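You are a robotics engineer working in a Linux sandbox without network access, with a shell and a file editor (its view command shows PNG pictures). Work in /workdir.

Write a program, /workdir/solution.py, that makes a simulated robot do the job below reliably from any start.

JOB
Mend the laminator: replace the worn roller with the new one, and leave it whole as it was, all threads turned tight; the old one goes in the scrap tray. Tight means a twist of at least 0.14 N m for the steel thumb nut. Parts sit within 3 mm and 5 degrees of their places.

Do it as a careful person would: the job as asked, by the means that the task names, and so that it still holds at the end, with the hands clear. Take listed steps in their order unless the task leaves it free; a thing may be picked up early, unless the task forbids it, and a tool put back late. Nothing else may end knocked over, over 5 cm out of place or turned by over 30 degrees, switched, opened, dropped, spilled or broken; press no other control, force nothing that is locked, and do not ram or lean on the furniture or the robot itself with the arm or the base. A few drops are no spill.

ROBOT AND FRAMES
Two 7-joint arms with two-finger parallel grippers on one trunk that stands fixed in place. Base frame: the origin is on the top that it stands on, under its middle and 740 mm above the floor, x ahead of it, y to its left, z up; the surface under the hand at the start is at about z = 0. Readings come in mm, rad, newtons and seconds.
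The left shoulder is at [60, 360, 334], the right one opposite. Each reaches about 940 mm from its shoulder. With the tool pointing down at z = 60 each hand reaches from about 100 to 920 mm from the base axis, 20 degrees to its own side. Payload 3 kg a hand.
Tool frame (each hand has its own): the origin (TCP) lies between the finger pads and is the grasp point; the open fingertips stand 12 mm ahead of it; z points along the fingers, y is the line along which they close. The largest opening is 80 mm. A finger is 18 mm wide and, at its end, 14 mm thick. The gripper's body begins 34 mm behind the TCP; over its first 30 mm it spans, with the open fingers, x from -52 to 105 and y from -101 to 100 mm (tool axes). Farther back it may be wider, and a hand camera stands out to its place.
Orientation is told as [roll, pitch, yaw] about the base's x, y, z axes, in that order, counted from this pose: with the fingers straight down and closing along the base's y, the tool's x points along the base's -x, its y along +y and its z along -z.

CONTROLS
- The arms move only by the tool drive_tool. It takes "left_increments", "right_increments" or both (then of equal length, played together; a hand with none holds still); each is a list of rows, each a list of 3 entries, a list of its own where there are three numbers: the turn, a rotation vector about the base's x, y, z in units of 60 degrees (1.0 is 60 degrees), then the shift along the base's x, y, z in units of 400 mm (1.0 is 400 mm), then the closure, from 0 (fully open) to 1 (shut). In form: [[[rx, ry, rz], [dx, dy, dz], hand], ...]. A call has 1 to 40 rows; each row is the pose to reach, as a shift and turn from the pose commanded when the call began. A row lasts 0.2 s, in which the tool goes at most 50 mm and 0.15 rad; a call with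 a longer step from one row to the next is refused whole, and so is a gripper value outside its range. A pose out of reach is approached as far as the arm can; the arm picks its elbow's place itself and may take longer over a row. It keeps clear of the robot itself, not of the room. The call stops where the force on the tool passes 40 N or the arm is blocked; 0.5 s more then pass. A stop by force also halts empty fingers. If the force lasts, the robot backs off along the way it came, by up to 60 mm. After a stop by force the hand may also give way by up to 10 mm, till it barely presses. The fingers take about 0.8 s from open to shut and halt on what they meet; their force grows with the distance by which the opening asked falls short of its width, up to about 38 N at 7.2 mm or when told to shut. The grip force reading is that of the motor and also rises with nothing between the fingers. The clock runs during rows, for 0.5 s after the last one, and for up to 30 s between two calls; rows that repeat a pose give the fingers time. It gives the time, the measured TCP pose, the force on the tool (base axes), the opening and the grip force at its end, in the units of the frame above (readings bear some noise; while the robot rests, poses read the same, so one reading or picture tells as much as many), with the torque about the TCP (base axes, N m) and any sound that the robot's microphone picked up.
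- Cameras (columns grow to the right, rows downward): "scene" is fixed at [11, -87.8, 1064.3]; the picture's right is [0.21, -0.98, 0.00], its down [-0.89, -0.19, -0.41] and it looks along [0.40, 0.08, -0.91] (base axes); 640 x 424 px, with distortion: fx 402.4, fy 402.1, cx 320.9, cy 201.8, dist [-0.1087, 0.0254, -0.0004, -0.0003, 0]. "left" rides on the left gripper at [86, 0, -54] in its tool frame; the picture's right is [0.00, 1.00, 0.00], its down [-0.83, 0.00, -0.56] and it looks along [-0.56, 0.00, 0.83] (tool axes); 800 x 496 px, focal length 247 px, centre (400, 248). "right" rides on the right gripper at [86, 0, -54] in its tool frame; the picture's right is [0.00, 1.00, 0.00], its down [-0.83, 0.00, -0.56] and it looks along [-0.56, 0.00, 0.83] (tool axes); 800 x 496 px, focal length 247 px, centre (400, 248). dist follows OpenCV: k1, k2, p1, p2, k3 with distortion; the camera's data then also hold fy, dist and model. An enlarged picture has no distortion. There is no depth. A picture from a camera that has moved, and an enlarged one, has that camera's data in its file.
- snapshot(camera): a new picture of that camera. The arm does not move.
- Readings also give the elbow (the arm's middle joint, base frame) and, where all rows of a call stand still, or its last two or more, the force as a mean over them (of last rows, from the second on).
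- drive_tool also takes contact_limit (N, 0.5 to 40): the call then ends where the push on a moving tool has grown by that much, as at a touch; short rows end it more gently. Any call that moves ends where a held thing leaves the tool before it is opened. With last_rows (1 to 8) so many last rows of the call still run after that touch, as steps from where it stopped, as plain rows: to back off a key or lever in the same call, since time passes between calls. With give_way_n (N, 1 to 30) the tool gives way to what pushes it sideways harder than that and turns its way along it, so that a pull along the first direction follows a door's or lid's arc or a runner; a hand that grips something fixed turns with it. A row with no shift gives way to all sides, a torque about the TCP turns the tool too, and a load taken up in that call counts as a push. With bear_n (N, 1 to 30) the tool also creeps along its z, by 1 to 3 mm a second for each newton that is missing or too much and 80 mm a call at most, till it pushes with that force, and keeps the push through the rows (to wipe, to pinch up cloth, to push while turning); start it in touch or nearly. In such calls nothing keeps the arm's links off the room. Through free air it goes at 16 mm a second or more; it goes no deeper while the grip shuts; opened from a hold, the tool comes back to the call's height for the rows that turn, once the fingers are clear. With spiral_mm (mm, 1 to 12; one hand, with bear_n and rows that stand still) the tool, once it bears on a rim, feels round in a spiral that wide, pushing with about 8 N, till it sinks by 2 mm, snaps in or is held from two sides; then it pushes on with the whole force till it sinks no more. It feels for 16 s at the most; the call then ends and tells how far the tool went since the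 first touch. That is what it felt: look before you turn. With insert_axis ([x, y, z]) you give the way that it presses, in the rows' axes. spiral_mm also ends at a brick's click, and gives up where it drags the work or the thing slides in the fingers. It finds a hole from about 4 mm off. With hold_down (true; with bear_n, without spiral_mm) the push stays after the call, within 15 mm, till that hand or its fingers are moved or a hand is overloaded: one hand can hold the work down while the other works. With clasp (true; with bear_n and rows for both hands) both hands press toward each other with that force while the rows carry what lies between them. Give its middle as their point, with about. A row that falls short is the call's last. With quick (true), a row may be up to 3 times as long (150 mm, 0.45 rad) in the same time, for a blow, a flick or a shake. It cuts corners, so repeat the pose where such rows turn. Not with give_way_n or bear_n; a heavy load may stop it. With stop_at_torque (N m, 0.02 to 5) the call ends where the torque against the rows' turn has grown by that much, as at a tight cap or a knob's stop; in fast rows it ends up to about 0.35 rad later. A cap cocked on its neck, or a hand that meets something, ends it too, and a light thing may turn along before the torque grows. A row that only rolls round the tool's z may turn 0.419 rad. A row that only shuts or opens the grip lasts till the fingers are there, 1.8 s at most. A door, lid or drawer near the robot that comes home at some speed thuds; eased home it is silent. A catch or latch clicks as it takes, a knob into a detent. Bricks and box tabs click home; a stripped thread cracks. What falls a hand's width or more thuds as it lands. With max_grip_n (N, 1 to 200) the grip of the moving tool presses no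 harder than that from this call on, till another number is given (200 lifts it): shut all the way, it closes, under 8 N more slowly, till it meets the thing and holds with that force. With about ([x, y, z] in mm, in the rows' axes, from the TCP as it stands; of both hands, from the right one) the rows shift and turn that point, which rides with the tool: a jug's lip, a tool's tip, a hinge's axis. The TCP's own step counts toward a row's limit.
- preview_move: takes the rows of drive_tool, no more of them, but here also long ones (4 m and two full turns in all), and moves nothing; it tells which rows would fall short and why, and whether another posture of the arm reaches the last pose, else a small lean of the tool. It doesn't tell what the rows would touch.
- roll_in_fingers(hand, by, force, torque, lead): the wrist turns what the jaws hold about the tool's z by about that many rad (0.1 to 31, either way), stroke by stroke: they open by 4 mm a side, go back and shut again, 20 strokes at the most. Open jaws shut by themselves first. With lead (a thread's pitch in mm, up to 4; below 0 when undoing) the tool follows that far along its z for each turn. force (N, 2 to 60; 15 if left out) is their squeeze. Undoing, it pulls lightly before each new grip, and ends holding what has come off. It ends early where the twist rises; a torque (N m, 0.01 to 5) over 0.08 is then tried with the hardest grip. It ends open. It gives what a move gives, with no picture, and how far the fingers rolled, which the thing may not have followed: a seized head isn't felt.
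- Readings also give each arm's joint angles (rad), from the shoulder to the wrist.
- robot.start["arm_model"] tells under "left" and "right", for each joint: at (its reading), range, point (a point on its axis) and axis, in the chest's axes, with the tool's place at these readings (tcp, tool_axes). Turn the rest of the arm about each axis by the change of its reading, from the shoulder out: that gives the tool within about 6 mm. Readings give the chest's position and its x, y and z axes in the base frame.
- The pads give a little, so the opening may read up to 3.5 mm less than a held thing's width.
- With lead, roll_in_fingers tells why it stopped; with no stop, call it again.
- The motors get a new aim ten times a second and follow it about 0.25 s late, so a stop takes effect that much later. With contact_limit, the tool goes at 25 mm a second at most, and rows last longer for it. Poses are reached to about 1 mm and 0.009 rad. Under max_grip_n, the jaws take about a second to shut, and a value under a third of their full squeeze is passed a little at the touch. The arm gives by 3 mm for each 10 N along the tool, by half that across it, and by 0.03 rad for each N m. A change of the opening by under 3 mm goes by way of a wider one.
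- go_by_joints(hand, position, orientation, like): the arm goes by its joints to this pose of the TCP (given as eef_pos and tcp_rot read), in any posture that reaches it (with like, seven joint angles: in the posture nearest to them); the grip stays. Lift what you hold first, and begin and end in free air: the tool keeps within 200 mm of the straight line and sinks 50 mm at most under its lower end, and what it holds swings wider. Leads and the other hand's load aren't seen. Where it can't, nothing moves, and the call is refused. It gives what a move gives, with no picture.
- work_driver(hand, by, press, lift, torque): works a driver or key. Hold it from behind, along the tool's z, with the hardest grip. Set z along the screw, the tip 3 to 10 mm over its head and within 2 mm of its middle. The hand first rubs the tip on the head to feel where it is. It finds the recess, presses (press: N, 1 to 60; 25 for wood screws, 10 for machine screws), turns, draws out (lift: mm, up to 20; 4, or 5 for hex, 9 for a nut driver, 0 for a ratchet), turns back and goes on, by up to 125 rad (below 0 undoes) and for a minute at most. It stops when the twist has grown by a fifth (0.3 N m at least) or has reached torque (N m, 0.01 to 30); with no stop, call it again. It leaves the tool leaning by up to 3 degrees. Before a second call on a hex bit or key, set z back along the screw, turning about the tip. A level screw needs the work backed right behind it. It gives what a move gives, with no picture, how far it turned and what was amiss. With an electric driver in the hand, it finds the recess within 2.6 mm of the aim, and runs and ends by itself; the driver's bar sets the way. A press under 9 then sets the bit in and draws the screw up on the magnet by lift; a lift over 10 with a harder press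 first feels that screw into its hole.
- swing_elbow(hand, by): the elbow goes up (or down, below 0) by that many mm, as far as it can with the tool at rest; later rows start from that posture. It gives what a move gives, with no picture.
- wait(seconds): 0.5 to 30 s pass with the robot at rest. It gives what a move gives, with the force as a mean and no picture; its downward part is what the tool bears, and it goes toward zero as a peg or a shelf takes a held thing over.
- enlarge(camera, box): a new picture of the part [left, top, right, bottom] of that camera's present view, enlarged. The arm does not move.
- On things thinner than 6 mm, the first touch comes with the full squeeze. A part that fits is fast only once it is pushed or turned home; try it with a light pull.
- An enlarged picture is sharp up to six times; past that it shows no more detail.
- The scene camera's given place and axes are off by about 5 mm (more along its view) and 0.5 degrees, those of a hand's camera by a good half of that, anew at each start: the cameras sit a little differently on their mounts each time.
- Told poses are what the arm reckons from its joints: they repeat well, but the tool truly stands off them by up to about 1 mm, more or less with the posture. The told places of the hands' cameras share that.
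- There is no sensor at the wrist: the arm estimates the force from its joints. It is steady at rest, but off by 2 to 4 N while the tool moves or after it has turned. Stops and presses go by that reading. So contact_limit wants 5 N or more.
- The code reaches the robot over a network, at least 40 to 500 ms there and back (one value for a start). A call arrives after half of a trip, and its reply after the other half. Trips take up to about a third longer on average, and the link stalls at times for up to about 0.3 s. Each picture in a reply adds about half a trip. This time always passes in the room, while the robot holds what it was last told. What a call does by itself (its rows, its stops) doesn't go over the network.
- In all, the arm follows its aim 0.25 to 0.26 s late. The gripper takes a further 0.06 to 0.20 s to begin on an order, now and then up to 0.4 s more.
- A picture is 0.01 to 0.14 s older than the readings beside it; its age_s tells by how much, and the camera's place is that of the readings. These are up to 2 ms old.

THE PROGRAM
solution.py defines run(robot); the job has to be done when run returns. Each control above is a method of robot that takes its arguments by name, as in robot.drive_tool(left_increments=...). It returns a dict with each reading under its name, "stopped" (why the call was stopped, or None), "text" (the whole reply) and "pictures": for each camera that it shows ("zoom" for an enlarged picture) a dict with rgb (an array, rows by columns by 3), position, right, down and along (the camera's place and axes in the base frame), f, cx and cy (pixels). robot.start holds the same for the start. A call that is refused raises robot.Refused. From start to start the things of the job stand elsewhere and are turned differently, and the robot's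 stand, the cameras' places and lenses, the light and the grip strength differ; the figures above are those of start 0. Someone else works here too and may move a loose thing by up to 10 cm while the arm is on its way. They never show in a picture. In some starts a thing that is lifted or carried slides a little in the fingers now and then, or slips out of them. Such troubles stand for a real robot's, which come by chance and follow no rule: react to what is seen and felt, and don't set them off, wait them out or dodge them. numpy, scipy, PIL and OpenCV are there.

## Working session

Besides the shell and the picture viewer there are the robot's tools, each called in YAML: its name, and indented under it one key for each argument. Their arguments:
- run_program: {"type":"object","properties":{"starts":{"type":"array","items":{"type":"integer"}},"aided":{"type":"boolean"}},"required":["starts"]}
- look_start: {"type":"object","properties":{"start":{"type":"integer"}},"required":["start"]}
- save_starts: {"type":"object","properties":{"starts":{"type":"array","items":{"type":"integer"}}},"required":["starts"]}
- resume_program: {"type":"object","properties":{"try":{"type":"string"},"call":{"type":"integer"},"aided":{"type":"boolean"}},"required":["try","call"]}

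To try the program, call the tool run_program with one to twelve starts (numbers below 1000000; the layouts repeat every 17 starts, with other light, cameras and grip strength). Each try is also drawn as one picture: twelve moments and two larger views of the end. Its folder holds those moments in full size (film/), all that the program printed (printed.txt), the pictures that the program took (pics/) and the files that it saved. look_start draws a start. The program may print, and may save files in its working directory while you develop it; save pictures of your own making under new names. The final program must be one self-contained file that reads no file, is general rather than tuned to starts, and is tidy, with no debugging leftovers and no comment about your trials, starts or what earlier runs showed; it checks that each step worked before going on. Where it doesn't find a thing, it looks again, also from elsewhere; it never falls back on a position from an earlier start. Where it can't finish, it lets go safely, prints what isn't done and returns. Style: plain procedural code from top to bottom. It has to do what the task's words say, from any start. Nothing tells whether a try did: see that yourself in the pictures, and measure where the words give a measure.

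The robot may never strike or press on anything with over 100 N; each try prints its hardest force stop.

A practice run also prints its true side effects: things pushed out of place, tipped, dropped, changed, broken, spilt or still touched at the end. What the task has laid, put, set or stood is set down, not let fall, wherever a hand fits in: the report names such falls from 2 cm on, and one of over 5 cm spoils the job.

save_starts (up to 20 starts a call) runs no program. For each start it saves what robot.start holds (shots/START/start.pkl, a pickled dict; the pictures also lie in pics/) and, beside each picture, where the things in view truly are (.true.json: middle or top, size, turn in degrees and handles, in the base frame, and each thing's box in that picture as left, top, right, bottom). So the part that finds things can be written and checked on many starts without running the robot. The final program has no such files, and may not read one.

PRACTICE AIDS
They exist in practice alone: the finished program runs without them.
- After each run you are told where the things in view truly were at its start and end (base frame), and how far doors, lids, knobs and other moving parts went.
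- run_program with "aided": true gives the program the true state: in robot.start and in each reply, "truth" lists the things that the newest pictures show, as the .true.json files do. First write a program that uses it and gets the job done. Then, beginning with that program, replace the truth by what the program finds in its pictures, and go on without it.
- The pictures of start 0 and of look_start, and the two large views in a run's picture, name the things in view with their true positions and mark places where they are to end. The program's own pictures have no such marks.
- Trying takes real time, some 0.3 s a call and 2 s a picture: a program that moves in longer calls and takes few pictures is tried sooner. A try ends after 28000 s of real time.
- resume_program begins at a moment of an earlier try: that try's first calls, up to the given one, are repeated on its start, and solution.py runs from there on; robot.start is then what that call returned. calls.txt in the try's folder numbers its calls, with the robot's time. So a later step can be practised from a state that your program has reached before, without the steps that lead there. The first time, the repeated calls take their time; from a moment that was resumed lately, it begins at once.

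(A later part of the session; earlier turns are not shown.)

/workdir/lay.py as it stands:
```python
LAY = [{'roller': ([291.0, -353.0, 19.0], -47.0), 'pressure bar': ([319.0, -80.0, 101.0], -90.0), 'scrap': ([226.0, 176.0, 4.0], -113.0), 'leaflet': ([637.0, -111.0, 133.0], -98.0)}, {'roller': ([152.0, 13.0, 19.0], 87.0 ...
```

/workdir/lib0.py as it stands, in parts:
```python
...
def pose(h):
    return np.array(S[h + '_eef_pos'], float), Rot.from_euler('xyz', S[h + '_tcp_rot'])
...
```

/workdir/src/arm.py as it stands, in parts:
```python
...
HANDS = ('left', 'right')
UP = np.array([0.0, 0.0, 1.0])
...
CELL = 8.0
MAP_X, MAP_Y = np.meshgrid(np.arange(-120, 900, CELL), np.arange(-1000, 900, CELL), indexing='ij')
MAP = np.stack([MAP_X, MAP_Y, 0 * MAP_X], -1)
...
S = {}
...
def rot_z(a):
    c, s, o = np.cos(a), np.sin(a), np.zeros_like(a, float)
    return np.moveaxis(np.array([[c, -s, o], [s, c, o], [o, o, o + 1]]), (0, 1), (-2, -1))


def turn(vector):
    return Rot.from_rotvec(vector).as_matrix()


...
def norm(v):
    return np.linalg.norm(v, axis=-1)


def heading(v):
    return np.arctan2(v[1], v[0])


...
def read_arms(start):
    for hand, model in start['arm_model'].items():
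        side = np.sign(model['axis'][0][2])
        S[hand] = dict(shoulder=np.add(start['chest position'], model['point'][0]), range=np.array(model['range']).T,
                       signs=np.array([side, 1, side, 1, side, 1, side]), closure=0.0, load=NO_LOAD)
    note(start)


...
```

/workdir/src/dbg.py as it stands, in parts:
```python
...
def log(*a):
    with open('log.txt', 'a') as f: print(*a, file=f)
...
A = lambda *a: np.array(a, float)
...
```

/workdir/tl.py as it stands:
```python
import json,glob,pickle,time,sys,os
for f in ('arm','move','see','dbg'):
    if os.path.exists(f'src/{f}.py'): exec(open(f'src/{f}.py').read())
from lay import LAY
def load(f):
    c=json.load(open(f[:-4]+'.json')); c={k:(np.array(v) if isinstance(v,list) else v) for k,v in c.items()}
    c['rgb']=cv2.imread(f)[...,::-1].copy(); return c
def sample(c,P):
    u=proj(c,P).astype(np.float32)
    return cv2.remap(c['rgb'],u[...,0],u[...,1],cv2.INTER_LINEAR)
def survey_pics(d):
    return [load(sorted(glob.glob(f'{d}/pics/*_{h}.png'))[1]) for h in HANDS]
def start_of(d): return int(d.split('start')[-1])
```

View /workdir/v/a.png

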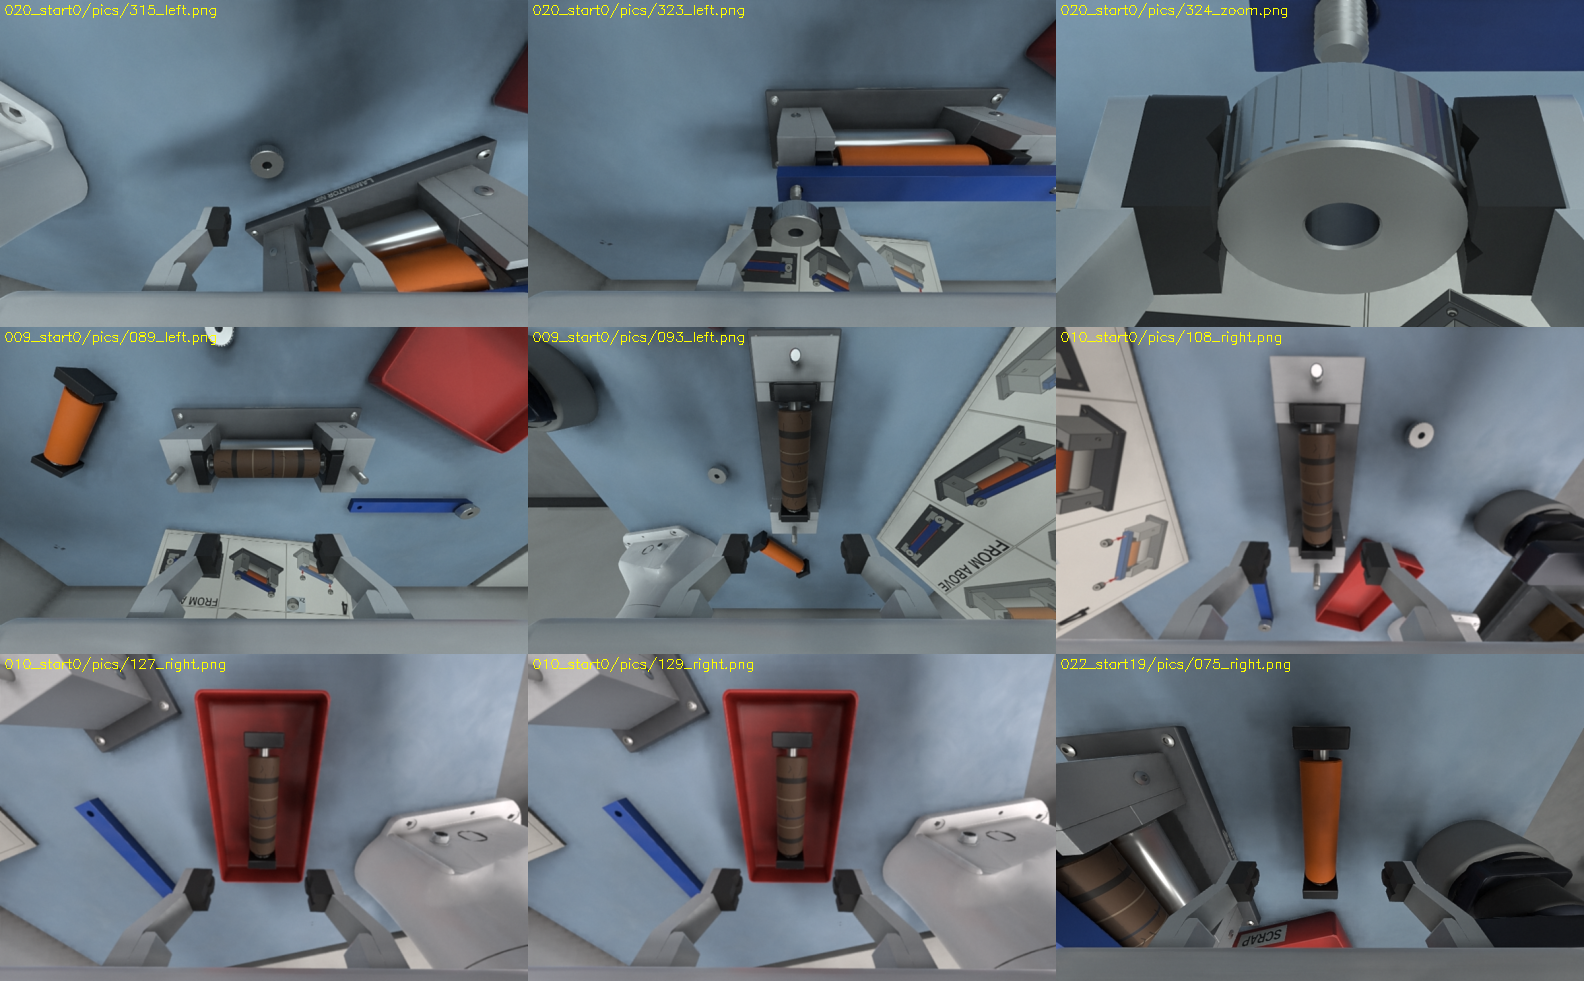

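```bash
cd /workdir && grep -l dist runs/022_*/pics/*_{left,right,zoom}.json | wc -l; cat > src/see.py <<'EOF'


# ---------------------------------------------------------------- seeing

def disc(radius, z, n=48):
    a = np.linspace(0, 2 * np.pi, n, endpoint=False)
    return np.c_[radius * np.cos(a), radius * np.sin(a), np.full(n, z)]


def block(length, width, height):
    return np.array([[x, y, z] for x in (-1, 1) for y in (-1, 1) for z in (-1, 1)]) * [length / 2, width / 2, height / 2]


def roller_parts(tint):
    rubber = np.r_[disc(17, -60, 36), disc(17, 60, 36)][:, [2, 0, 1]]
    return [(rubber, tint)] + [(block(14, 38, 38) + [x, 0, 0], DARK) for x in (-75, 75)]


# A picture's tones are the logarithms of red / green, blue / green and brightness, less those of the bench.
# A kind of thing has a size, a patch of telling tones to search for, and convex parts (corners, the tint that
# is stronger inside than outside, or None for any edge) whose outlines give its exact pose.
BLUE, YELLOW, RED, DARK = np.array([[0, 1, 0], [0.3, -1, 0], [1, 0, 0], [0, 0, -1]], float)
NUT = dict(size=(30, 30, 17), patch=(28, 28), tones=lambda r, b: (b - r < -0.11) & (np.abs(r) < 0.35),
           parts=[(disc(14.4, 8.5), None), (disc(4.5, 8.5), None)])
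BAR = dict(size=(226, 26, 14), patch=(226, 28), tones=lambda r, b: (b > 0.18) & (b - r > 0.15),
           parts=[(block(226, 26, 14), BLUE)] + [(disc(5, 7, 32) + [x, 0, 0], -BLUE) for x in (-98, 98)])
ROLLER = dict(size=(164, 38, 38), patch=(122, 34), tones=lambda r, b: (r > 0.5) & (b < -0.3 - 0.3 * r),
              parts=roller_parts(YELLOW))
WORN = dict(size=(164, 38, 38), patch=(122, 34), tones=lambda r, b: (r > 0.2) & (r < 0.6) & (b < -0.2) & (b > -0.55),
            parts=roller_parts(YELLOW))
TRAY = dict(size=(230, 120, 35), patch=(230, 120), tones=lambda r, b: (r > 0.45) & (b > -0.3 - 0.15 * r),
            parts=[(block(230, 120, 35), RED)])


def as_view(picture, hand):
    """A hand camera's picture as tones, with the camera's corrected place and axes."""
    axes = np.array([picture[k] for k in ('right', 'down', 'along')], float).T
    light = np.log(cv2.GaussianBlur(picture['rgb'].astype(np.float32), (0, 0), 0.8) + 10)
    tones = light @ np.array([[1, 0, 1 / 3], [-1, -1, 1 / 3], [0, 1, 1 / 3]], np.float32) - S[hand]['bench tones']
    return remounted(dict(eye=np.array(picture['position'], float), axes=axes, f=picture['f'], tones=tones,
                          centre=np.array([picture['cx'], picture['cy']], float)), S[hand]['mount'])


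def remounted(view, error):
    return dict(view, eye=view['eye'] + view['axes'] @ error[:3], axes=view['axes'] @ turn(error[3:]))


def project(view, points):
    """Pixels of points, and the pixels per mm there."""
    d = (points - view['eye']) @ view['axes']
    scale = view['f'] / np.maximum(d[..., 2], 5)
    return view['centre'] + d[..., :2] * scale[..., None], scale


def in_sight(view, pixels):
    """Inside the picture and not behind the gripper's body."""
    inside = ((pixels > 3) & (pixels < np.subtract(view['tones'].shape[1::-1], 4))).all(-1)
    return inside & (pixels[..., 1] - view['centre'][1] < 0.86 * view['f'])


def tones_at(view, pixels):
    return cv2.remap(view['tones'], pixels.astype(np.float32), None, cv2.INTER_LINEAR, borderMode=cv2.BORDER_REPLICATE)


def search(view, kind, z, allowed):
    """The best match for a kind of thing whose middle is at height z, over the allowed cells of the map."""
    grain = CELL / 3
    x, y = np.meshgrid(*(np.arange(3 * n) * grain for n in MAP_X.shape), indexing='ij')
    points = MAP[0, 0] + np.stack([x - grain, y - grain, 0 * x + z], -1)
    pixels = project(view, points + kind['size'][2] / 4 * UP)[0]
    tones = tones_at(view, pixels)
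    match = (kind['tones'](tones[..., 0], tones[..., 1]) & in_sight(view, pixels)).astype(np.float32)
    allowed = np.kron(allowed, np.ones((3, 3), bool))
    half = np.array(kind['patch']) / 2
    side = np.arange(-int((half[0] + 40) / grain), int((half[0] + 40) / grain) + 1) * grain
    around = np.stack(np.meshgrid(side, side, indexing='ij'), -1)
    best = (-1.0, None, None)
    for yaw in np.radians(np.arange(0, 180, 4) if half[0] > half[1] else [0]):
        out = (np.abs(around @ rot_z(yaw)[:2, :2]) - half).max(-1)
        patch, border = out < 0, (out > 9) & (out < 20)
        score = cv2.filter2D(match, -1, patch / patch.sum() - border / border.sum(), borderType=cv2.BORDER_CONSTANT) * allowed
        if score.max() > best[0]:
            best = (score.max(), points[score > score.max() - 0.003], rot_z(yaw))
    score, spots, R = best
    return score, None if spots is None else spots[len(spots) // 2], R


def outline(view, corners, p, R):
    """Points of a convex part (in the thing's own axes) on its outline, their pixels, scales and outward normals."""
    pixels = project(view, p + corners @ R.T)[0]
    ring = cv2.convexHull(pixels.astype(np.float32), returnPoints=False)[:, 0]
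    points, normals = [], []
    for i, j in zip(ring, np.roll(ring, -1)):
        n = 1 + int(norm(corners[j] - corners[i]) / 2.5)
        normal = (pixels[j] - pixels[i])[::-1] * [1, -1]
        normal *= np.sign(normal @ (pixels[i] - pixels.mean(0))) / (norm(normal) + 1e-9)
        points.extend(np.linspace(corners[i], corners[j], 2 * n + 1)[1::2])
        normals.extend([normal] * n)
    pixels, scale = project(view, p + np.array(points) @ R.T)
    seen = in_sight(view, pixels)
    return np.array(points)[seen], pixels[seen], scale[seen], np.array(normals)[seen]


def contrast(view, pixels, across, tint):
    step = tones_at(view, pixels - across) - tones_at(view, pixels + across)
    return norm(step * [2, 2, 1]) if tint is None else step @ tint


def slide_into_place(view, parts, p, R, reach):
    """The level shift of up to reach mm that lays the outlines best on the picture's edges."""
    steps = np.linspace(-reach, reach, 25)
    shifts = np.stack(np.meshgrid(steps, steps, [0.0]), -1).reshape(-1, 3)
    score = -0.002 * norm(shifts)
    for corners, tint in parts:
        points, _, scale, normals = outline(view, corners, p, R)
        if len(points):
            pixels = project(view, p + points @ R.T + shifts[:, None])[0]
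            across = normals * np.maximum(1.2, scale * reach / 12)[:, None]
            score += np.clip(contrast(view, pixels, across, tint), 0, 0.25).sum(1) / np.sqrt(len(points))
    return p + shifts[score.argmax()]


def fit(view, parts, p, R, slack, reach=8.0):
    """The pose that lays the parts' outlines on the picture's edges, and the share of them that lie on one.

    slack is how far the pose may well be off, along (mm) and about (rad) the thing's own axes."""
    start, change = slide_into_place(view, parts, p, R, reach), np.zeros(6)
    for span in (4.0, 2.5, 1.5, 1.0, 0.7):
        found, count = [np.zeros((0, 8))], 0
        for corners, tint in parts:
            points, pixels, scale, normals = outline(view, corners, start + R @ change[:3], R @ turn(change[3:]))
            if len(points):
                t = np.linspace(-1, 1, 33)
                wide = np.maximum(span * scale, 2.5)[:, None] * normals
                across = normals * np.maximum(1.2, span * scale / 10)[:, None]
                edge = contrast(view, pixels[:, None] + t[:, None] * wide[:, None], across[:, None], tint)
                k = (edge * (1 - 0.4 * t ** 2)).argmax(1)
                sharp = (edge.max(1) > 0.05 + np.median(edge, 1).clip(0) / 2) & (np.abs(t[k]) < 1)
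                found.append(np.c_[points, pixels + t[k, None] * wide, normals, scale][sharp])
                count += len(points)
        points, edges, normals, scale = np.split(np.concatenate(found), [3, 5, 7], 1)
        if len(points) < 20:
            return p, R, 0.0

        def misses(c):
            pixels = project(view, start + R @ c[:3] + points @ (R @ turn(c[3:])).T)[0]
            return ((pixels - edges) * normals).sum(1) / np.maximum(0.2 * span * scale[:, 0], 0.6)

        change = least_squares(lambda c: np.r_[np.arcsinh(misses(c)), c / slack], change, x_scale=slack, max_nfev=15).x
    return start + R @ change[:3], R @ turn(change[3:]), (np.abs(misses(change)) < 3).sum() / count
EOF
sed -i "s/closure=0.0, load=NO_LOAD)/closure=0.0, load=NO_LOAD, mount=np.zeros(6))/" src/arm.py
cat >> tl.py <<'EOF'
def setup(d):
    read_arms(pickle.load(open(f'shots/{start_of(d)%17}/start.pkl','rb')))
    vs=[]
    for h,c in zip(HANDS,survey_pics(d)):
        S[h]['bench tones']=np.zeros(3,np.float32); v=as_view(c,h)
        near=MAP[(MAP_X[:,0]>150)&(MAP_X[:,0]<450)][:,np.abs(MAP_Y[0])<450]
        S[h]['bench tones']=np.median(tones_at(v,project(v,near)[0]),(0,1)).astype(np.float32)
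        vs.append(as_view(c,h))
    return vs
def draw(c,v,parts,p,R,im=None):
    im=c['rgb'][...,::-1].copy() if im is None else im
    for k,t in parts:
        for u in outline(v,k,p,R)[1]: cv2.circle(im,tuple(int(round(a*16)) for a in u),14,(0,255,0),-1,cv2.LINE_AA,4)
    return im
def yaw_err(R,y): return (np.degrees(heading(R[:,0]))-y+90)%180-90
EOF
cat > t3.py <<'EOF'
exec(open('tl.py').read())
FLAT=A(20,20,1,.003,.003,.2)
for d in sorted(glob.glob('runs/022_*')+glob.glob('runs/012_*')):
    L=LAY[start_of(d)%17]; t=time.time()
    for h,v in zip(HANDS,setup(d)):
        o=''
        for k,n,z in ((BAR,'pressure bar',101),(ROLLER,'roller',19),(TRAY,'scrap',17.5)):
            s,p,R=search(v,k,z,MAP_X>50); e=(p-L[n][0])[:2]
            p2,R2,su=fit(v,k['parts'],p,R,FLAT)
            o+=' | %.2f %3.0f %3.0f %2.0f > %.2f %3.0f %3.0f %4.1f'%(s,*e,yaw_err(R,L[n][1]),su,*(p2-L[n][0])[:2],yaw_err(R2,L[n][1]))
        o+=' | worn %.2f nut %.2f'%(search(v,WORN,19,MAP_X>50)[0],search(v,NUT,8.5,MAP_X>50)[0])
        print(d[-2:],h[0],S[h]['bench tones'][:2],o)
print(time.time()-t)
EOF
python3 t3.py
```

```text
0
t0 l [-0.18  0.11]  | 0.74  -4  19  2 > 0.65  -3  14  0.2 | 0.99   2  14 -1 > 0.90  -2   4 -0.0 | 1.00  -5   5  1 > 1.00  -6   1  0.2 | worn 0.31 nut 0.89
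t0 r [-0.1  0.1]  | 0.72   4  -8 -2 > 0.60   4  -3 -0.1 | 0.75   2  -2 -1 > 0.99   1  -3 -0.4 | 1.00   6  -0  1 > 1.00   2  14  0.8 | worn 0.26 nut 0.79
t2 l [-0.12  0.1 ]  | 0.74  -2   3 -2 > 0.66  -0   5 -0.4 | 0.89   1  -5 -1 > 0.88  -2  -7 -0.6 | 1.00   2  -5  0 > 1.00  -0  -5 -0.6 | worn 0.26 nut 0.89
t2 r [-0.16  0.12]  | 0.71   1 -15  2 > 0.61   0 -10  0.2 | 0.89   3  -2 -1 > 0.94  -1   1  0.2 | 0.91   2  -3  0 > 0.84  -2   6 -0.4 | worn 0.15 nut 0.79
t4 l [-0.16  0.15]  | 0.76  -5  17  2 > 0.68  -5   8 -0.3 | 0.98   2   5 -1 > 0.93  -7  -4 -0.6 | 1.00  -7   3 -1 > 1.00 -10  -2 -0.3 | worn 0.73 nut 1.00
t4 r [-0.11  0.11]  | 0.72   0   9  2 > 0.62   1   8 -0.0 | 0.88   2  -5 -1 > 0.94  -3  -4 -0.4 | 1.00   1  -7 -1 > 1.00  -4   4  0.4 | worn 0.24 nut 0.81
t8 l [-0.12  0.12]  | 0.72  -2  13  2 > 0.63  -1   4  0.0 | 0.97  -6  11  2 > 0.90  -3   1  0.8 | 1.00  -2  -0  1 > 1.00  -3  -0  0.4 | worn 0.24 nut 0.77
t8 r [-0.13  0.12]  | 0.75   1  -9 -2 > 0.63   2  -2 -0.2 | 0.78   5   0 -2 > 0.97   4  -1  0.5 | 0.87   0  16  1 > 0.84   2  13  1.0 | worn 0.19 nut 0.90
17 l [-0.1  0.1]  | 0.75  -7   8  2 > 0.68  -6   7  0.1 | 0.99  -0   1 -1 > 0.91  -6  -9 -0.3 | 1.00  -7  -3  1 > 1.00  -7  -4 -0.0 | worn 0.32 nut 0.90
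17 r [-0.07  0.07]  | 0.68   1  13  2 > 0.58   1  13 -0.2 | 0.80  -0  -4 -1 > 1.00  -1  -6 -0.2 | 1.00   3 -11  1 > 1.00  -2   8  1.0 | worn 0.26 nut 0.79
18 l [-0.13  0.08]  | 0.73   1  10 -2 > 0.64   1   7 -0.1 | 0.90   3   0  1 > 0.89  -1  -4 -0.7 | 1.00   2  -3 -1 > 1.00   1  -2 -0.1 | worn 0.33 nut 0.77
18 r [-0.11  0.07]  | 0.74   1  -6  2 > 0.67  -0  -6  0.2 | 0.89   3   3  1 > 0.90  -2   9 -0.2 | 0.94  -1   2 -1 > 0.92  -3  19  0.5 | worn 0.15 nut 0.91
19 l [-0.11  0.07]  | 0.74  -2   9 -2 > 0.67  -2   7 -0.1 | 0.90   1  -5 -1 > 0.89  -4  -6 -0.2 | 1.00  -4  -3  0 > 1.00  -3  -4 -0.3 | worn 0.27 nut 0.89
19 r [-0.12  0.09]  | 0.73  -4 -10  2 > 0.63  -4  -1  0.2 | 0.89  -2   0 -1 > 0.94  -6   2  0.1 | 0.90  -4  -3  0 > 0.86  -6   6 -0.8 | worn 0.15 nut 0.80
20 l [-0.12  0.07]  | 0.74   1  15 -2 > 0.67   0  10  0.0 | 0.97   2  13 -2 > 0.98   0  -3  1.0 | 1.00  -1   0  0 > 1.00  -5  -5 -0.4 | worn 0.49 nut 0.96
20 r [-0.08  0.04]  | 0.68  -4  47  2 > 0.55  -4  43 -0.2 | 0.80  -1   5 -2 > 0.99  -3   3 -0.2 | 0.93  -6  11  0 > 1.00 -10  18 -0.3 | worn 0.23 nut 0.75
21 l [-0.09  0.06]  | 0.76   3  15  2 > 0.70   3   8  0.2 | 0.99  10   5 -1 > 0.94   3  -4 -0.9 | 1.00   4  -5 -1 > 1.00  -3  -5 -0.1 | worn 0.76 nut 0.98
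21 r [-0.1   0.08]  | 0.69  -5  25  2 > 0.56  -3  29 -0.2 | 0.82  -6  -3 -1 > 0.94  -9  -1 -0.7 | 0.99  -4  -5 -1 > 1.00 -10   9  0.4 | worn 0.22 nut 0.78
22 l [-0.12  0.09]  | 0.75  -4  10 -2 > 0.67  -4   6 -0.4 | 0.85  -9  -8  1 > 0.84  -7  -7  0.0 | 1.00  -4  -4 -1 > 1.00  -4  -5 -0.1 | worn 0.51 nut 0.97
22 r [-0.11  0.08]  | 0.67  -2  26  2 > 0.56  -1  15 -0.5 | 0.81  -1  -3  1 > 0.98  -3  -4  0.1 | 0.99   1  -1 -1 > 1.00  -4  13  0.2 | worn 0.23 nut 0.75
23 l [-0.11  0.06]  | 0.75  -4  -1  2 > 0.66  -3   2  0.1 | 0.99   2  -9 -2 > 0.89   1 -18 -0.4 | 1.00  -5  -5  1 > 1.00  -3  -6  0.3 | worn 0.30 nut 0.82
23 r [-0.05  0.04]  | 0.73  -2  -7  2 > 0.64  -1  -7 -0.3 | 0.81  -1  -1 -2 > 0.99  -0   2  0.0 | 0.91  -2   9  1 > 0.96  -3  15  0.0 | worn 0.14 nut 0.82
24 l [-0.12  0.11]  | 0.75  -2  11  2 > 0.62  -1   7  0.3 | 0.98  -7   3  1 > 0.83  -4  -9  0.1 | 0.99  -2  -0  2 > 1.00  -2  -1  0.3 | worn 0.25 nut 0.88
24 r [-0.12  0.1 ]  | 0.75  -4  -7  2 > 0.64  -4  -8 -0.1 | 0.80  -5   1 -3 > 0.98  -4  -0  0.4 | 0.91  -8   8  2 > 0.95  -9  13  0.6 | worn 0.19 nut 0.78
25 l [-0.11  0.11]  | 0.70  -2   5 -2 > 0.64  -1  10 -0.5 | 0.95 -11  13  2 > 0.87  -6   4  0.9 | 0.98   0  -0  1 > 0.97  -2  -1  0.1 | worn 0.23 nut 0.77
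25 r [-0.09  0.11]  | 0.75   4 -11  2 > 0.65   2 -10  0.4 | 0.78   5  -3 -2 > 0.97   4  -1  0.4 | 0.87   0  10  1 > 0.85   1  10  1.3 | worn 0.18 nut 0.90
5.21886682510376
```

```bash
cd /workdir && ls && ls src runs && cat src/arm.py
```

```text
kin.py
lay.py
lib0.py
m0.py
mont.py
old
pics
runs
shots
solution.py
src
start0
t1.py
t2.py
t3.py
tl.py
v
runs:
002_start0
003_start0
004_start0
005_start0
006_start0
007_start0
008_start0
009_start0
010_start0
011_start1
012_start0
012_start2
012_start4
012_start8
013_start0
014_start0
015_start0
016_start0
017_start0
018_start0
019_start0
020_start0
021_start0
022_start17
022_start18
022_start19
022_start20
022_start21
022_start22
022_start23
022_start24
022_start25

src:
arm.py
dbg.py
move.py
see.py
import cv2
import numpy as np
from scipy import ndimage
from scipy.optimize import least_squares
from scipy.sparse import csr_matrix
from scipy.sparse.csgraph import dijkstra
from scipy.spatial import cKDTree
from scipy.spatial.distance import cdist
from scipy.spatial.transform import Rotation as Rot

HANDS = ('left', 'right')
UP = np.array([0.0, 0.0, 1.0])
DOWN = np.diag([-1.0, 1.0, -1.0])
RNG = np.random.default_rng(1)

# The arm's links (mm), and balls [x, y, z, radius] that cover the hand in its tool frame.
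UPPER = np.array([82.5, 0.0, 316.0])
FORE = np.array([-82.5, 0.0, 384.0])
HAND = np.array([-88.0, 0.0, 207.0])
HAND_BALLS = np.array([[0, 0, -240, 48], [0, 0, -180, 50], [0, 0, -120, 50], [0, 0, -66, 36], [0, 72, -64, 34],
                       [0, -72, -64, 34], [45, 0, -64, 30], [84, 0, -58, 24], [0, 46, -6, 18], [0, -46, -6, 18]], float)
NO_LOAD = np.zeros((0, 4))
JOINT_WEIGHT = np.array([1, 1, 1, 1, 0.8, 0.8, 0.4])

# The map of the bench: cells of CELL mm, rows along x and columns along y.
CELL = 8.0
MAP_X, MAP_Y = np.meshgrid(np.arange(-120, 900, CELL), np.arange(-1000, 900, CELL), indexing='ij')
MAP = np.stack([MAP_X, MAP_Y, 0 * MAP_X], -1)

# All that is known so far: the arms' state, the map and where the things are.
S = {}


class Trouble(Exception):
    """A step did not work."""


# ---------------------------------------------------------------- geometry and the arms

def rot_y(a):
    c, s, o = np.cos(a), np.sin(a), np.zeros_like(a, float)
    return np.moveaxis(np.array([[c, o, s], [o, o + 1, o], [-s, o, c]]), (0, 1), (-2, -1))


def rot_z(a):
    c, s, o = np.cos(a), np.sin(a), np.zeros_like(a, float)
    return np.moveaxis(np.array([[c, -s, o], [s, c, o], [o, o, o + 1]]), (0, 1), (-2, -1))


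def turn(vector):
    return Rot.from_rotvec(vector).as_matrix()


def turn_of(R):
    return Rot.from_matrix(R).as_rotvec()


def norm(v):
    return np.linalg.norm(v, axis=-1)


def heading(v):
    return np.arctan2(v[1], v[0])


def tool_axes(yaw, lean=0.0):
    """The tool pointing down, its camera on the side opposite to yaw and raised by lean."""
    return rot_z(yaw) @ DOWN @ rot_y(lean)


def gap_to_segment(points, a, b):
    t = np.clip(((points - a) * (b - a)).sum(-1) / (((b - a) ** 2).sum(-1) + 1e-9), 0, 1)
    return norm(points - a - t[..., None] * (b - a))


def note(reply):
    """Keep the arms' readings from a reply."""
    for hand in HANDS:
        if hand + '_eef_pos' in reply:
            S[hand].update(p=np.array(reply[hand + '_eef_pos'], float), q=np.array(reply[hand + '_joint angles'], float),
                           R=Rot.from_euler('xyz', reply[hand + '_tcp_rot']).as_matrix() @ DOWN,
                           width=reply[hand + '_width'],
                           force=np.array(reply.get(hand + '_mean force', reply[hand + '_ft_force']), float))
    return reply


def read_arms(start):
    for hand, model in start['arm_model'].items():
        side = np.sign(model['axis'][0][2])
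        S[hand] = dict(shoulder=np.add(start['chest position'], model['point'][0]), range=np.array(model['range']).T,
                       signs=np.array([side, 1, side, 1, side, 1, side]), closure=0.0, load=NO_LOAD, mount=np.zeros(6))
    note(start)


def forward(hand, q):
    """TCP, tool axes, elbow and wrist for joint angles q."""
    a = np.moveaxis(q * S[hand]['signs'], -1, 0)
    R3 = rot_z(a[0]) @ rot_y(a[1]) @ rot_z(a[2])
    R4 = R3 @ rot_y(a[3])
    R6 = R4 @ rot_z(a[4]) @ rot_y(a[5])
    elbow = S[hand]['shoulder'] + R3 @ UPPER
    wrist = elbow + R4 @ FORE
    return wrist + R6 @ HAND, R6 @ rot_z(a[6]), elbow, wrist


def postures(hand, p, R, n=800):
    """Joint angles that reach a pose (or n poses), tried at n angles of the last joint."""
    arm = S[hand]
    a7 = np.linspace(*arm['range'][:, 6], n) * arm['signs'][6]
    swivel, flip = np.resize([1, 1, -1, -1], n), np.resize([1, -1], n)
    R6 = R @ rot_z(-a7)
    d = p - R6 @ HAND - arm['shoulder']
    lu, lf = norm(UPPER), norm(FORE)
    with np.errstate(invalid='ignore'):
        a4 = (np.arccos((norm(d) ** 2 - lu ** 2 - lf ** 2) / (2 * lu * lf))
              + np.arcsin(UPPER[0] / lu) - np.arcsin(FORE[0] / lf))
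        v = rot_y(-a4) @ UPPER + FORE
        dx, dz = (d * R6[:, :, 0]).sum(1), (d * R6[:, :, 2]).sum(1)
        a6 = np.arctan2(-dx, dz) + swivel * np.arccos(v[:, 2] / np.hypot(dx, dz))
    R5 = R6 @ rot_y(-a6)
    e = np.einsum('nij,ni->nj', R5, d) * np.sign(v[:, :1])
    a5 = -np.arctan2(e[:, 1], e[:, 0])
    R3 = R5 @ rot_z(-a5) @ rot_y(-a4)
    a1 = np.arctan2(flip * R3[:, 1, 2], flip * R3[:, 0, 2])
    a2 = flip * np.arccos(np.clip(R3[:, 2, 2], -1, 1))
    a3 = np.arctan2(flip * R3[:, 2, 1], -flip * R3[:, 2, 0])
    q = np.stack([a1, a2, a3, a4, a5, (a6 + 2) % (2 * np.pi) - 2, a7], 1) * arm['signs']
    return q[((q > arm['range'][0]) & (q < arm['range'][1])).all(1)]
```

```bash
cd /workdir && cat src/move.py
```

```text
# ---------------------------------------------------------------- planning and moving

def set_room(heights):
    """From heights over the map, the distance to the nearest obstacle everywhere above it."""
    solid = np.arange(0, 800, CELL) <= heights[..., None]
    S['heights'], S['room'] = heights, CELL * ndimage.distance_transform_edt(~solid)


def room_gap(points):
    cells = (np.moveaxis(points - MAP[0, 0], -1, 0) / CELL)
    return ndimage.map_coordinates(S['room'], cells, order=1, mode='nearest')


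def balls(hand, q):
    """Middles and radii of balls that cover the arm, its hand and its load, from the elbow on."""
    p, R, elbow, wrist = forward(hand, q)
    own = np.r_[HAND_BALLS, S[hand]['load']]
    forearm = elbow[:, None] + np.array([0, 0.25, 0.5, 0.75, 1])[:, None] * (wrist - elbow)[:, None]
    middles = np.concatenate([forearm, p[:, None] + own[:, :3] @ R.transpose(0, 2, 1)], 1)
    return middles, np.r_[75, 65, 55, 55, 65, own[:, 3]]


def robot_gap(hand, q, middles, radii):
    """Least distance from these balls to the robot's stand, its camera post and the other arm."""
    other = HANDS[hand == 'left']
    own, far = S[hand]['shoulder'], S[other]['shoulder']
    axle = 65 * rot_z(q[:, 0] * S[hand]['signs'][0])[:, None, :, 1]
    theirs, their_radii = balls(other, S[other]['q'][None])
    rods = [(own * [1, 1, 0], own, 80), (own - axle, own + axle, 62), (far * [1, 1, 0], far, 90), (far, theirs[0, 0], 80),
            (0 * UP, np.array([-20, 0, 1000.0]), 40), (110 * UP, np.array([50, 0, 110.0]), 35)]
    fixed = np.min([gap_to_segment(middles[:, 2:], a, b) - r for a, b, r in rods], 0) - radii[2:]
    moving = (cdist(middles.reshape(-1, 3), theirs[0]) - their_radii).min(1).reshape(len(q), len(radii)) - radii - 10
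    return np.minimum(fixed.min(1), moving.min(1))


def clearance(hand, q):
    middles, radii = balls(hand, q)
    return np.minimum((room_gap(middles) - radii).min(1), robot_gap(hand, q, middles, radii))


def body_gap(p, R):
    """Least distance from the hand's body, without its fingers, to the room."""
    return (room_gap(p + HAND_BALLS[:-2, :3] @ R.T) - HAND_BALLS[:-2, 3]).min()


def awkwardness(hand, q):
    """A cost for postures near a joint's end or the robot itself, twisted, or with a low or wide elbow."""
    arm = S[hand]
    spare = np.minimum(q - arm['range'][0], arm['range'][1] - q)
    middles, radii = balls(hand, q)
    elbow = middles[:, 0]
    return (np.maximum(0, 1 - spare / [0.5, 0.4, 0.5, 0.25, 0.4, 0.3, 0.6]) ** 2 @ [4, 4, 4, 30, 4, 4, 6]
            + (np.maximum(0, 50 - robot_gap(hand, q, middles, radii)) / 25) ** 2 + 0.3 * q[:, 2] ** 2 + 0.1 * q[:, 4] ** 2
            + (np.maximum(0, 560 - elbow[:, 2]) / 80) ** 2
            + (np.maximum(0, np.abs(elbow[:, 1]) - abs(arm['shoulder'][1]) - 100) / 50) ** 2)


def straight_is_clear(hand, qa, qb):
    """Whether all joints can go evenly from qa to qb, with the tool near a straight line and about upright."""
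    q = np.linspace(qa, qb, 9 + int(np.abs(qb - qa).max() / 0.05))
    p, R = forward(hand, q)[:2]
    gap = clearance(hand, q)
    return (gap.min() > min(22, gap[0], gap[-1]) - 2 and R[:, 2, 2].max() < max(-0.88, R[0, 2, 2], R[-1, 2, 2]) + 0.02
            and gap_to_segment(p, p[0], p[-1]).max() < 80 and p[:, 2].min() > min(p[0, 2], p[-1, 2]) - 20)


def goal_postures(hand, goals):
    """Postures for goals (place, axes, place to go on to or None, cost), with their costs and goal numbers."""
    found = [np.zeros((0, 9))]
    for k, (p, R, onward, extra) in enumerate(goals):
        q = postures(hand, p, R)
        q = q[(q[:, 3] < 2.89) & (clearance(hand, q) > 4)]
        cost = awkwardness(hand, q) + extra
        if onward is not None:
            then = postures(hand, onward, R)
            if onward[2] < 60 and body_gap(onward, R) < 8:
                continue
            step = cdist(q * JOINT_WEIGHT, then * JOINT_WEIGHT, 'sqeuclidean')
            cost += (8 * step + awkwardness(hand, then)).min(1, initial=np.inf)
        found.append(np.c_[q, cost, np.full(len(q), k)][cost < min(60, cost.min(initial=60) + 6)])
    found = np.concatenate(found)
    return found[:, :7], found[:, 7], found[:, 8].astype(int)


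def find_way(hand, ends, end_costs):
    """The cheapest clear chain of postures from the present one to one of the ends, and that end's number."""
    places = np.r_[S[hand]['p'][None], forward(hand, ends)[0]]
    n = 30000
    p = RNG.uniform(places.min(0) - [130, 160, 0], places.max(0) + [160, 160, 90], (n, 3))
    q = postures(hand, p, turn(RNG.normal(0, 0.14, (n, 3))) @ tool_axes(RNG.uniform(-np.pi, np.pi, n)), n)
    q = q[(q[:, 3] < 2.85) & (clearance(hand, q) > 24)]
    q = q[awkwardness(hand, q) < 9]
    nodes = np.r_[S[hand]['q'][None], ends, q]
    toll = 1 + 0.2 * np.minimum(awkwardness(hand, nodes), 9)
    near = cKDTree(nodes[len(ends):] * JOINT_WEIGHT).query(nodes * JOINT_WEIGHT, min(24, len(q) + 1))[1] + len(ends)
    links = np.r_[np.c_[np.repeat(np.arange(len(nodes)), near.size // len(nodes)), near.ravel()],
                  np.c_[np.zeros(len(ends), int), 1 + np.arange(len(ends))]]
    a, b = np.unique(np.sort(links, 1), axis=0).T
    length = 0.1 + norm((nodes[a] - nodes[b]) * JOINT_WEIGHT) * (toll[a] + toll[b]) / 2
    usable, tried = np.ones(len(a), bool), set()
    for _ in range(600):
        graph = csr_matrix((length[usable], (a[usable], b[usable])), (len(nodes),) * 2)
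        far, before = dijkstra(graph, directed=False, indices=0, return_predecessors=True)
        total = 0.5 * far[1:len(ends) + 1] + end_costs
        if not np.isfinite(total.min()):
            break
        chain = [1 + total.argmin()]
        while chain[0]:
            chain.insert(0, before[chain[0]])
        clear = True
        for i, j in {(min(pair), max(pair)) for pair in zip(chain, chain[1:])} - tried:
            tried.add((i, j))
            if not straight_is_clear(hand, nodes[i], nodes[j]):
                usable[(a == i) & (b == j)] = clear = False
        if clear:
            return list(nodes[chain[1:]]), chain[-1] - 1
    return [], None


def hops_along(hand, chain):
    """Cut the chain's needless corners, then divide it into short hops."""
    hops = [S[hand]['q']]
    while chain:
        k = next((k for k in range(len(chain) - 1, 0, -1) if straight_is_clear(hand, hops[-1], chain[k])), 0)
        n = 1 + int(np.abs((chain[k] - hops[-1]) * JOINT_WEIGHT).max() / 0.55)
        hops.extend(np.linspace(hops[-1], chain[k], n + 1)[1:])
        chain = chain[k + 1:]
    return hops[1:]


def travel(robot, hand, goals):
    """Go through free air to the best of several goals; gives the number of the one reached."""
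    ends, costs, numbers = goal_postures(hand, goals)
    for _ in range(5 if len(ends) else 0):
        chain, end = find_way(hand, ends, costs)
        hops, refusals = hops_along(hand, chain), 0
        while hops and refusals < 5:
            p, R = forward(hand, hops[0])[:2]
            try:
                reply = note(robot.go_by_joints(hand=hand, position=p.tolist(), like=hops[0].tolist(),
                                                orientation=Rot.from_matrix(R @ DOWN).as_euler('xyz').tolist()))
            except robot.Refused:
                log('REFUSED', hand, S[hand]['q'], hops[0])  # DEBUG
                refusals += 1
                hops.insert(0, (S[hand]['q'] + hops[0]) / 2)
                continue
            log('hop', hand, p, hops[0], 'dq %.2f' % np.abs(S[hand]['q'] - hops[0]).max(), reply['stopped'], reply['clock'])  # DEBUG
            if reply['stopped']:
                raise Trouble('the %s arm was stopped on its way: %s' % (hand, reply['stopped']))
            hops.pop(0)
            if not hops:
                return numbers[end]
    raise Trouble('the %s arm found no clear way' % hand)


def glide(robot, hand, p=None, R=None, step=25.0, **options):
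    """Go straight to a pose in rows of at most step mm; what is left out stays as it is."""
    arm = S[hand]
    shift = np.zeros(3) if p is None else p - arm['p']
    spin = np.zeros(3) if R is None else turn_of(R @ arm['R'].T)
    n = int(min(40, max(1, np.ceil(norm(shift) / step), np.ceil(norm(spin) / 0.12))))
    rows = [[(spin * k / n / (np.pi / 3)).tolist(), (shift * k / n / 400).tolist(), arm['closure']] for k in range(1, n + 1)]
    reply = note(robot.drive_tool(**{hand + '_increments': rows}, **options))
    log('glide', hand, p, '->', arm['p'], 'F', arm['force'], 'w', arm['width'], arm['q'], options, reply['stopped'], [v for k, v in reply.items() if 'reach' in k], reply['clock'])  # DEBUG
    return reply


def jaws(robot, hand, width, **options):
    S[hand]['closure'] = float(np.clip(1 - width / 80, 0, 1))
    return glide(robot, hand, **options)
```

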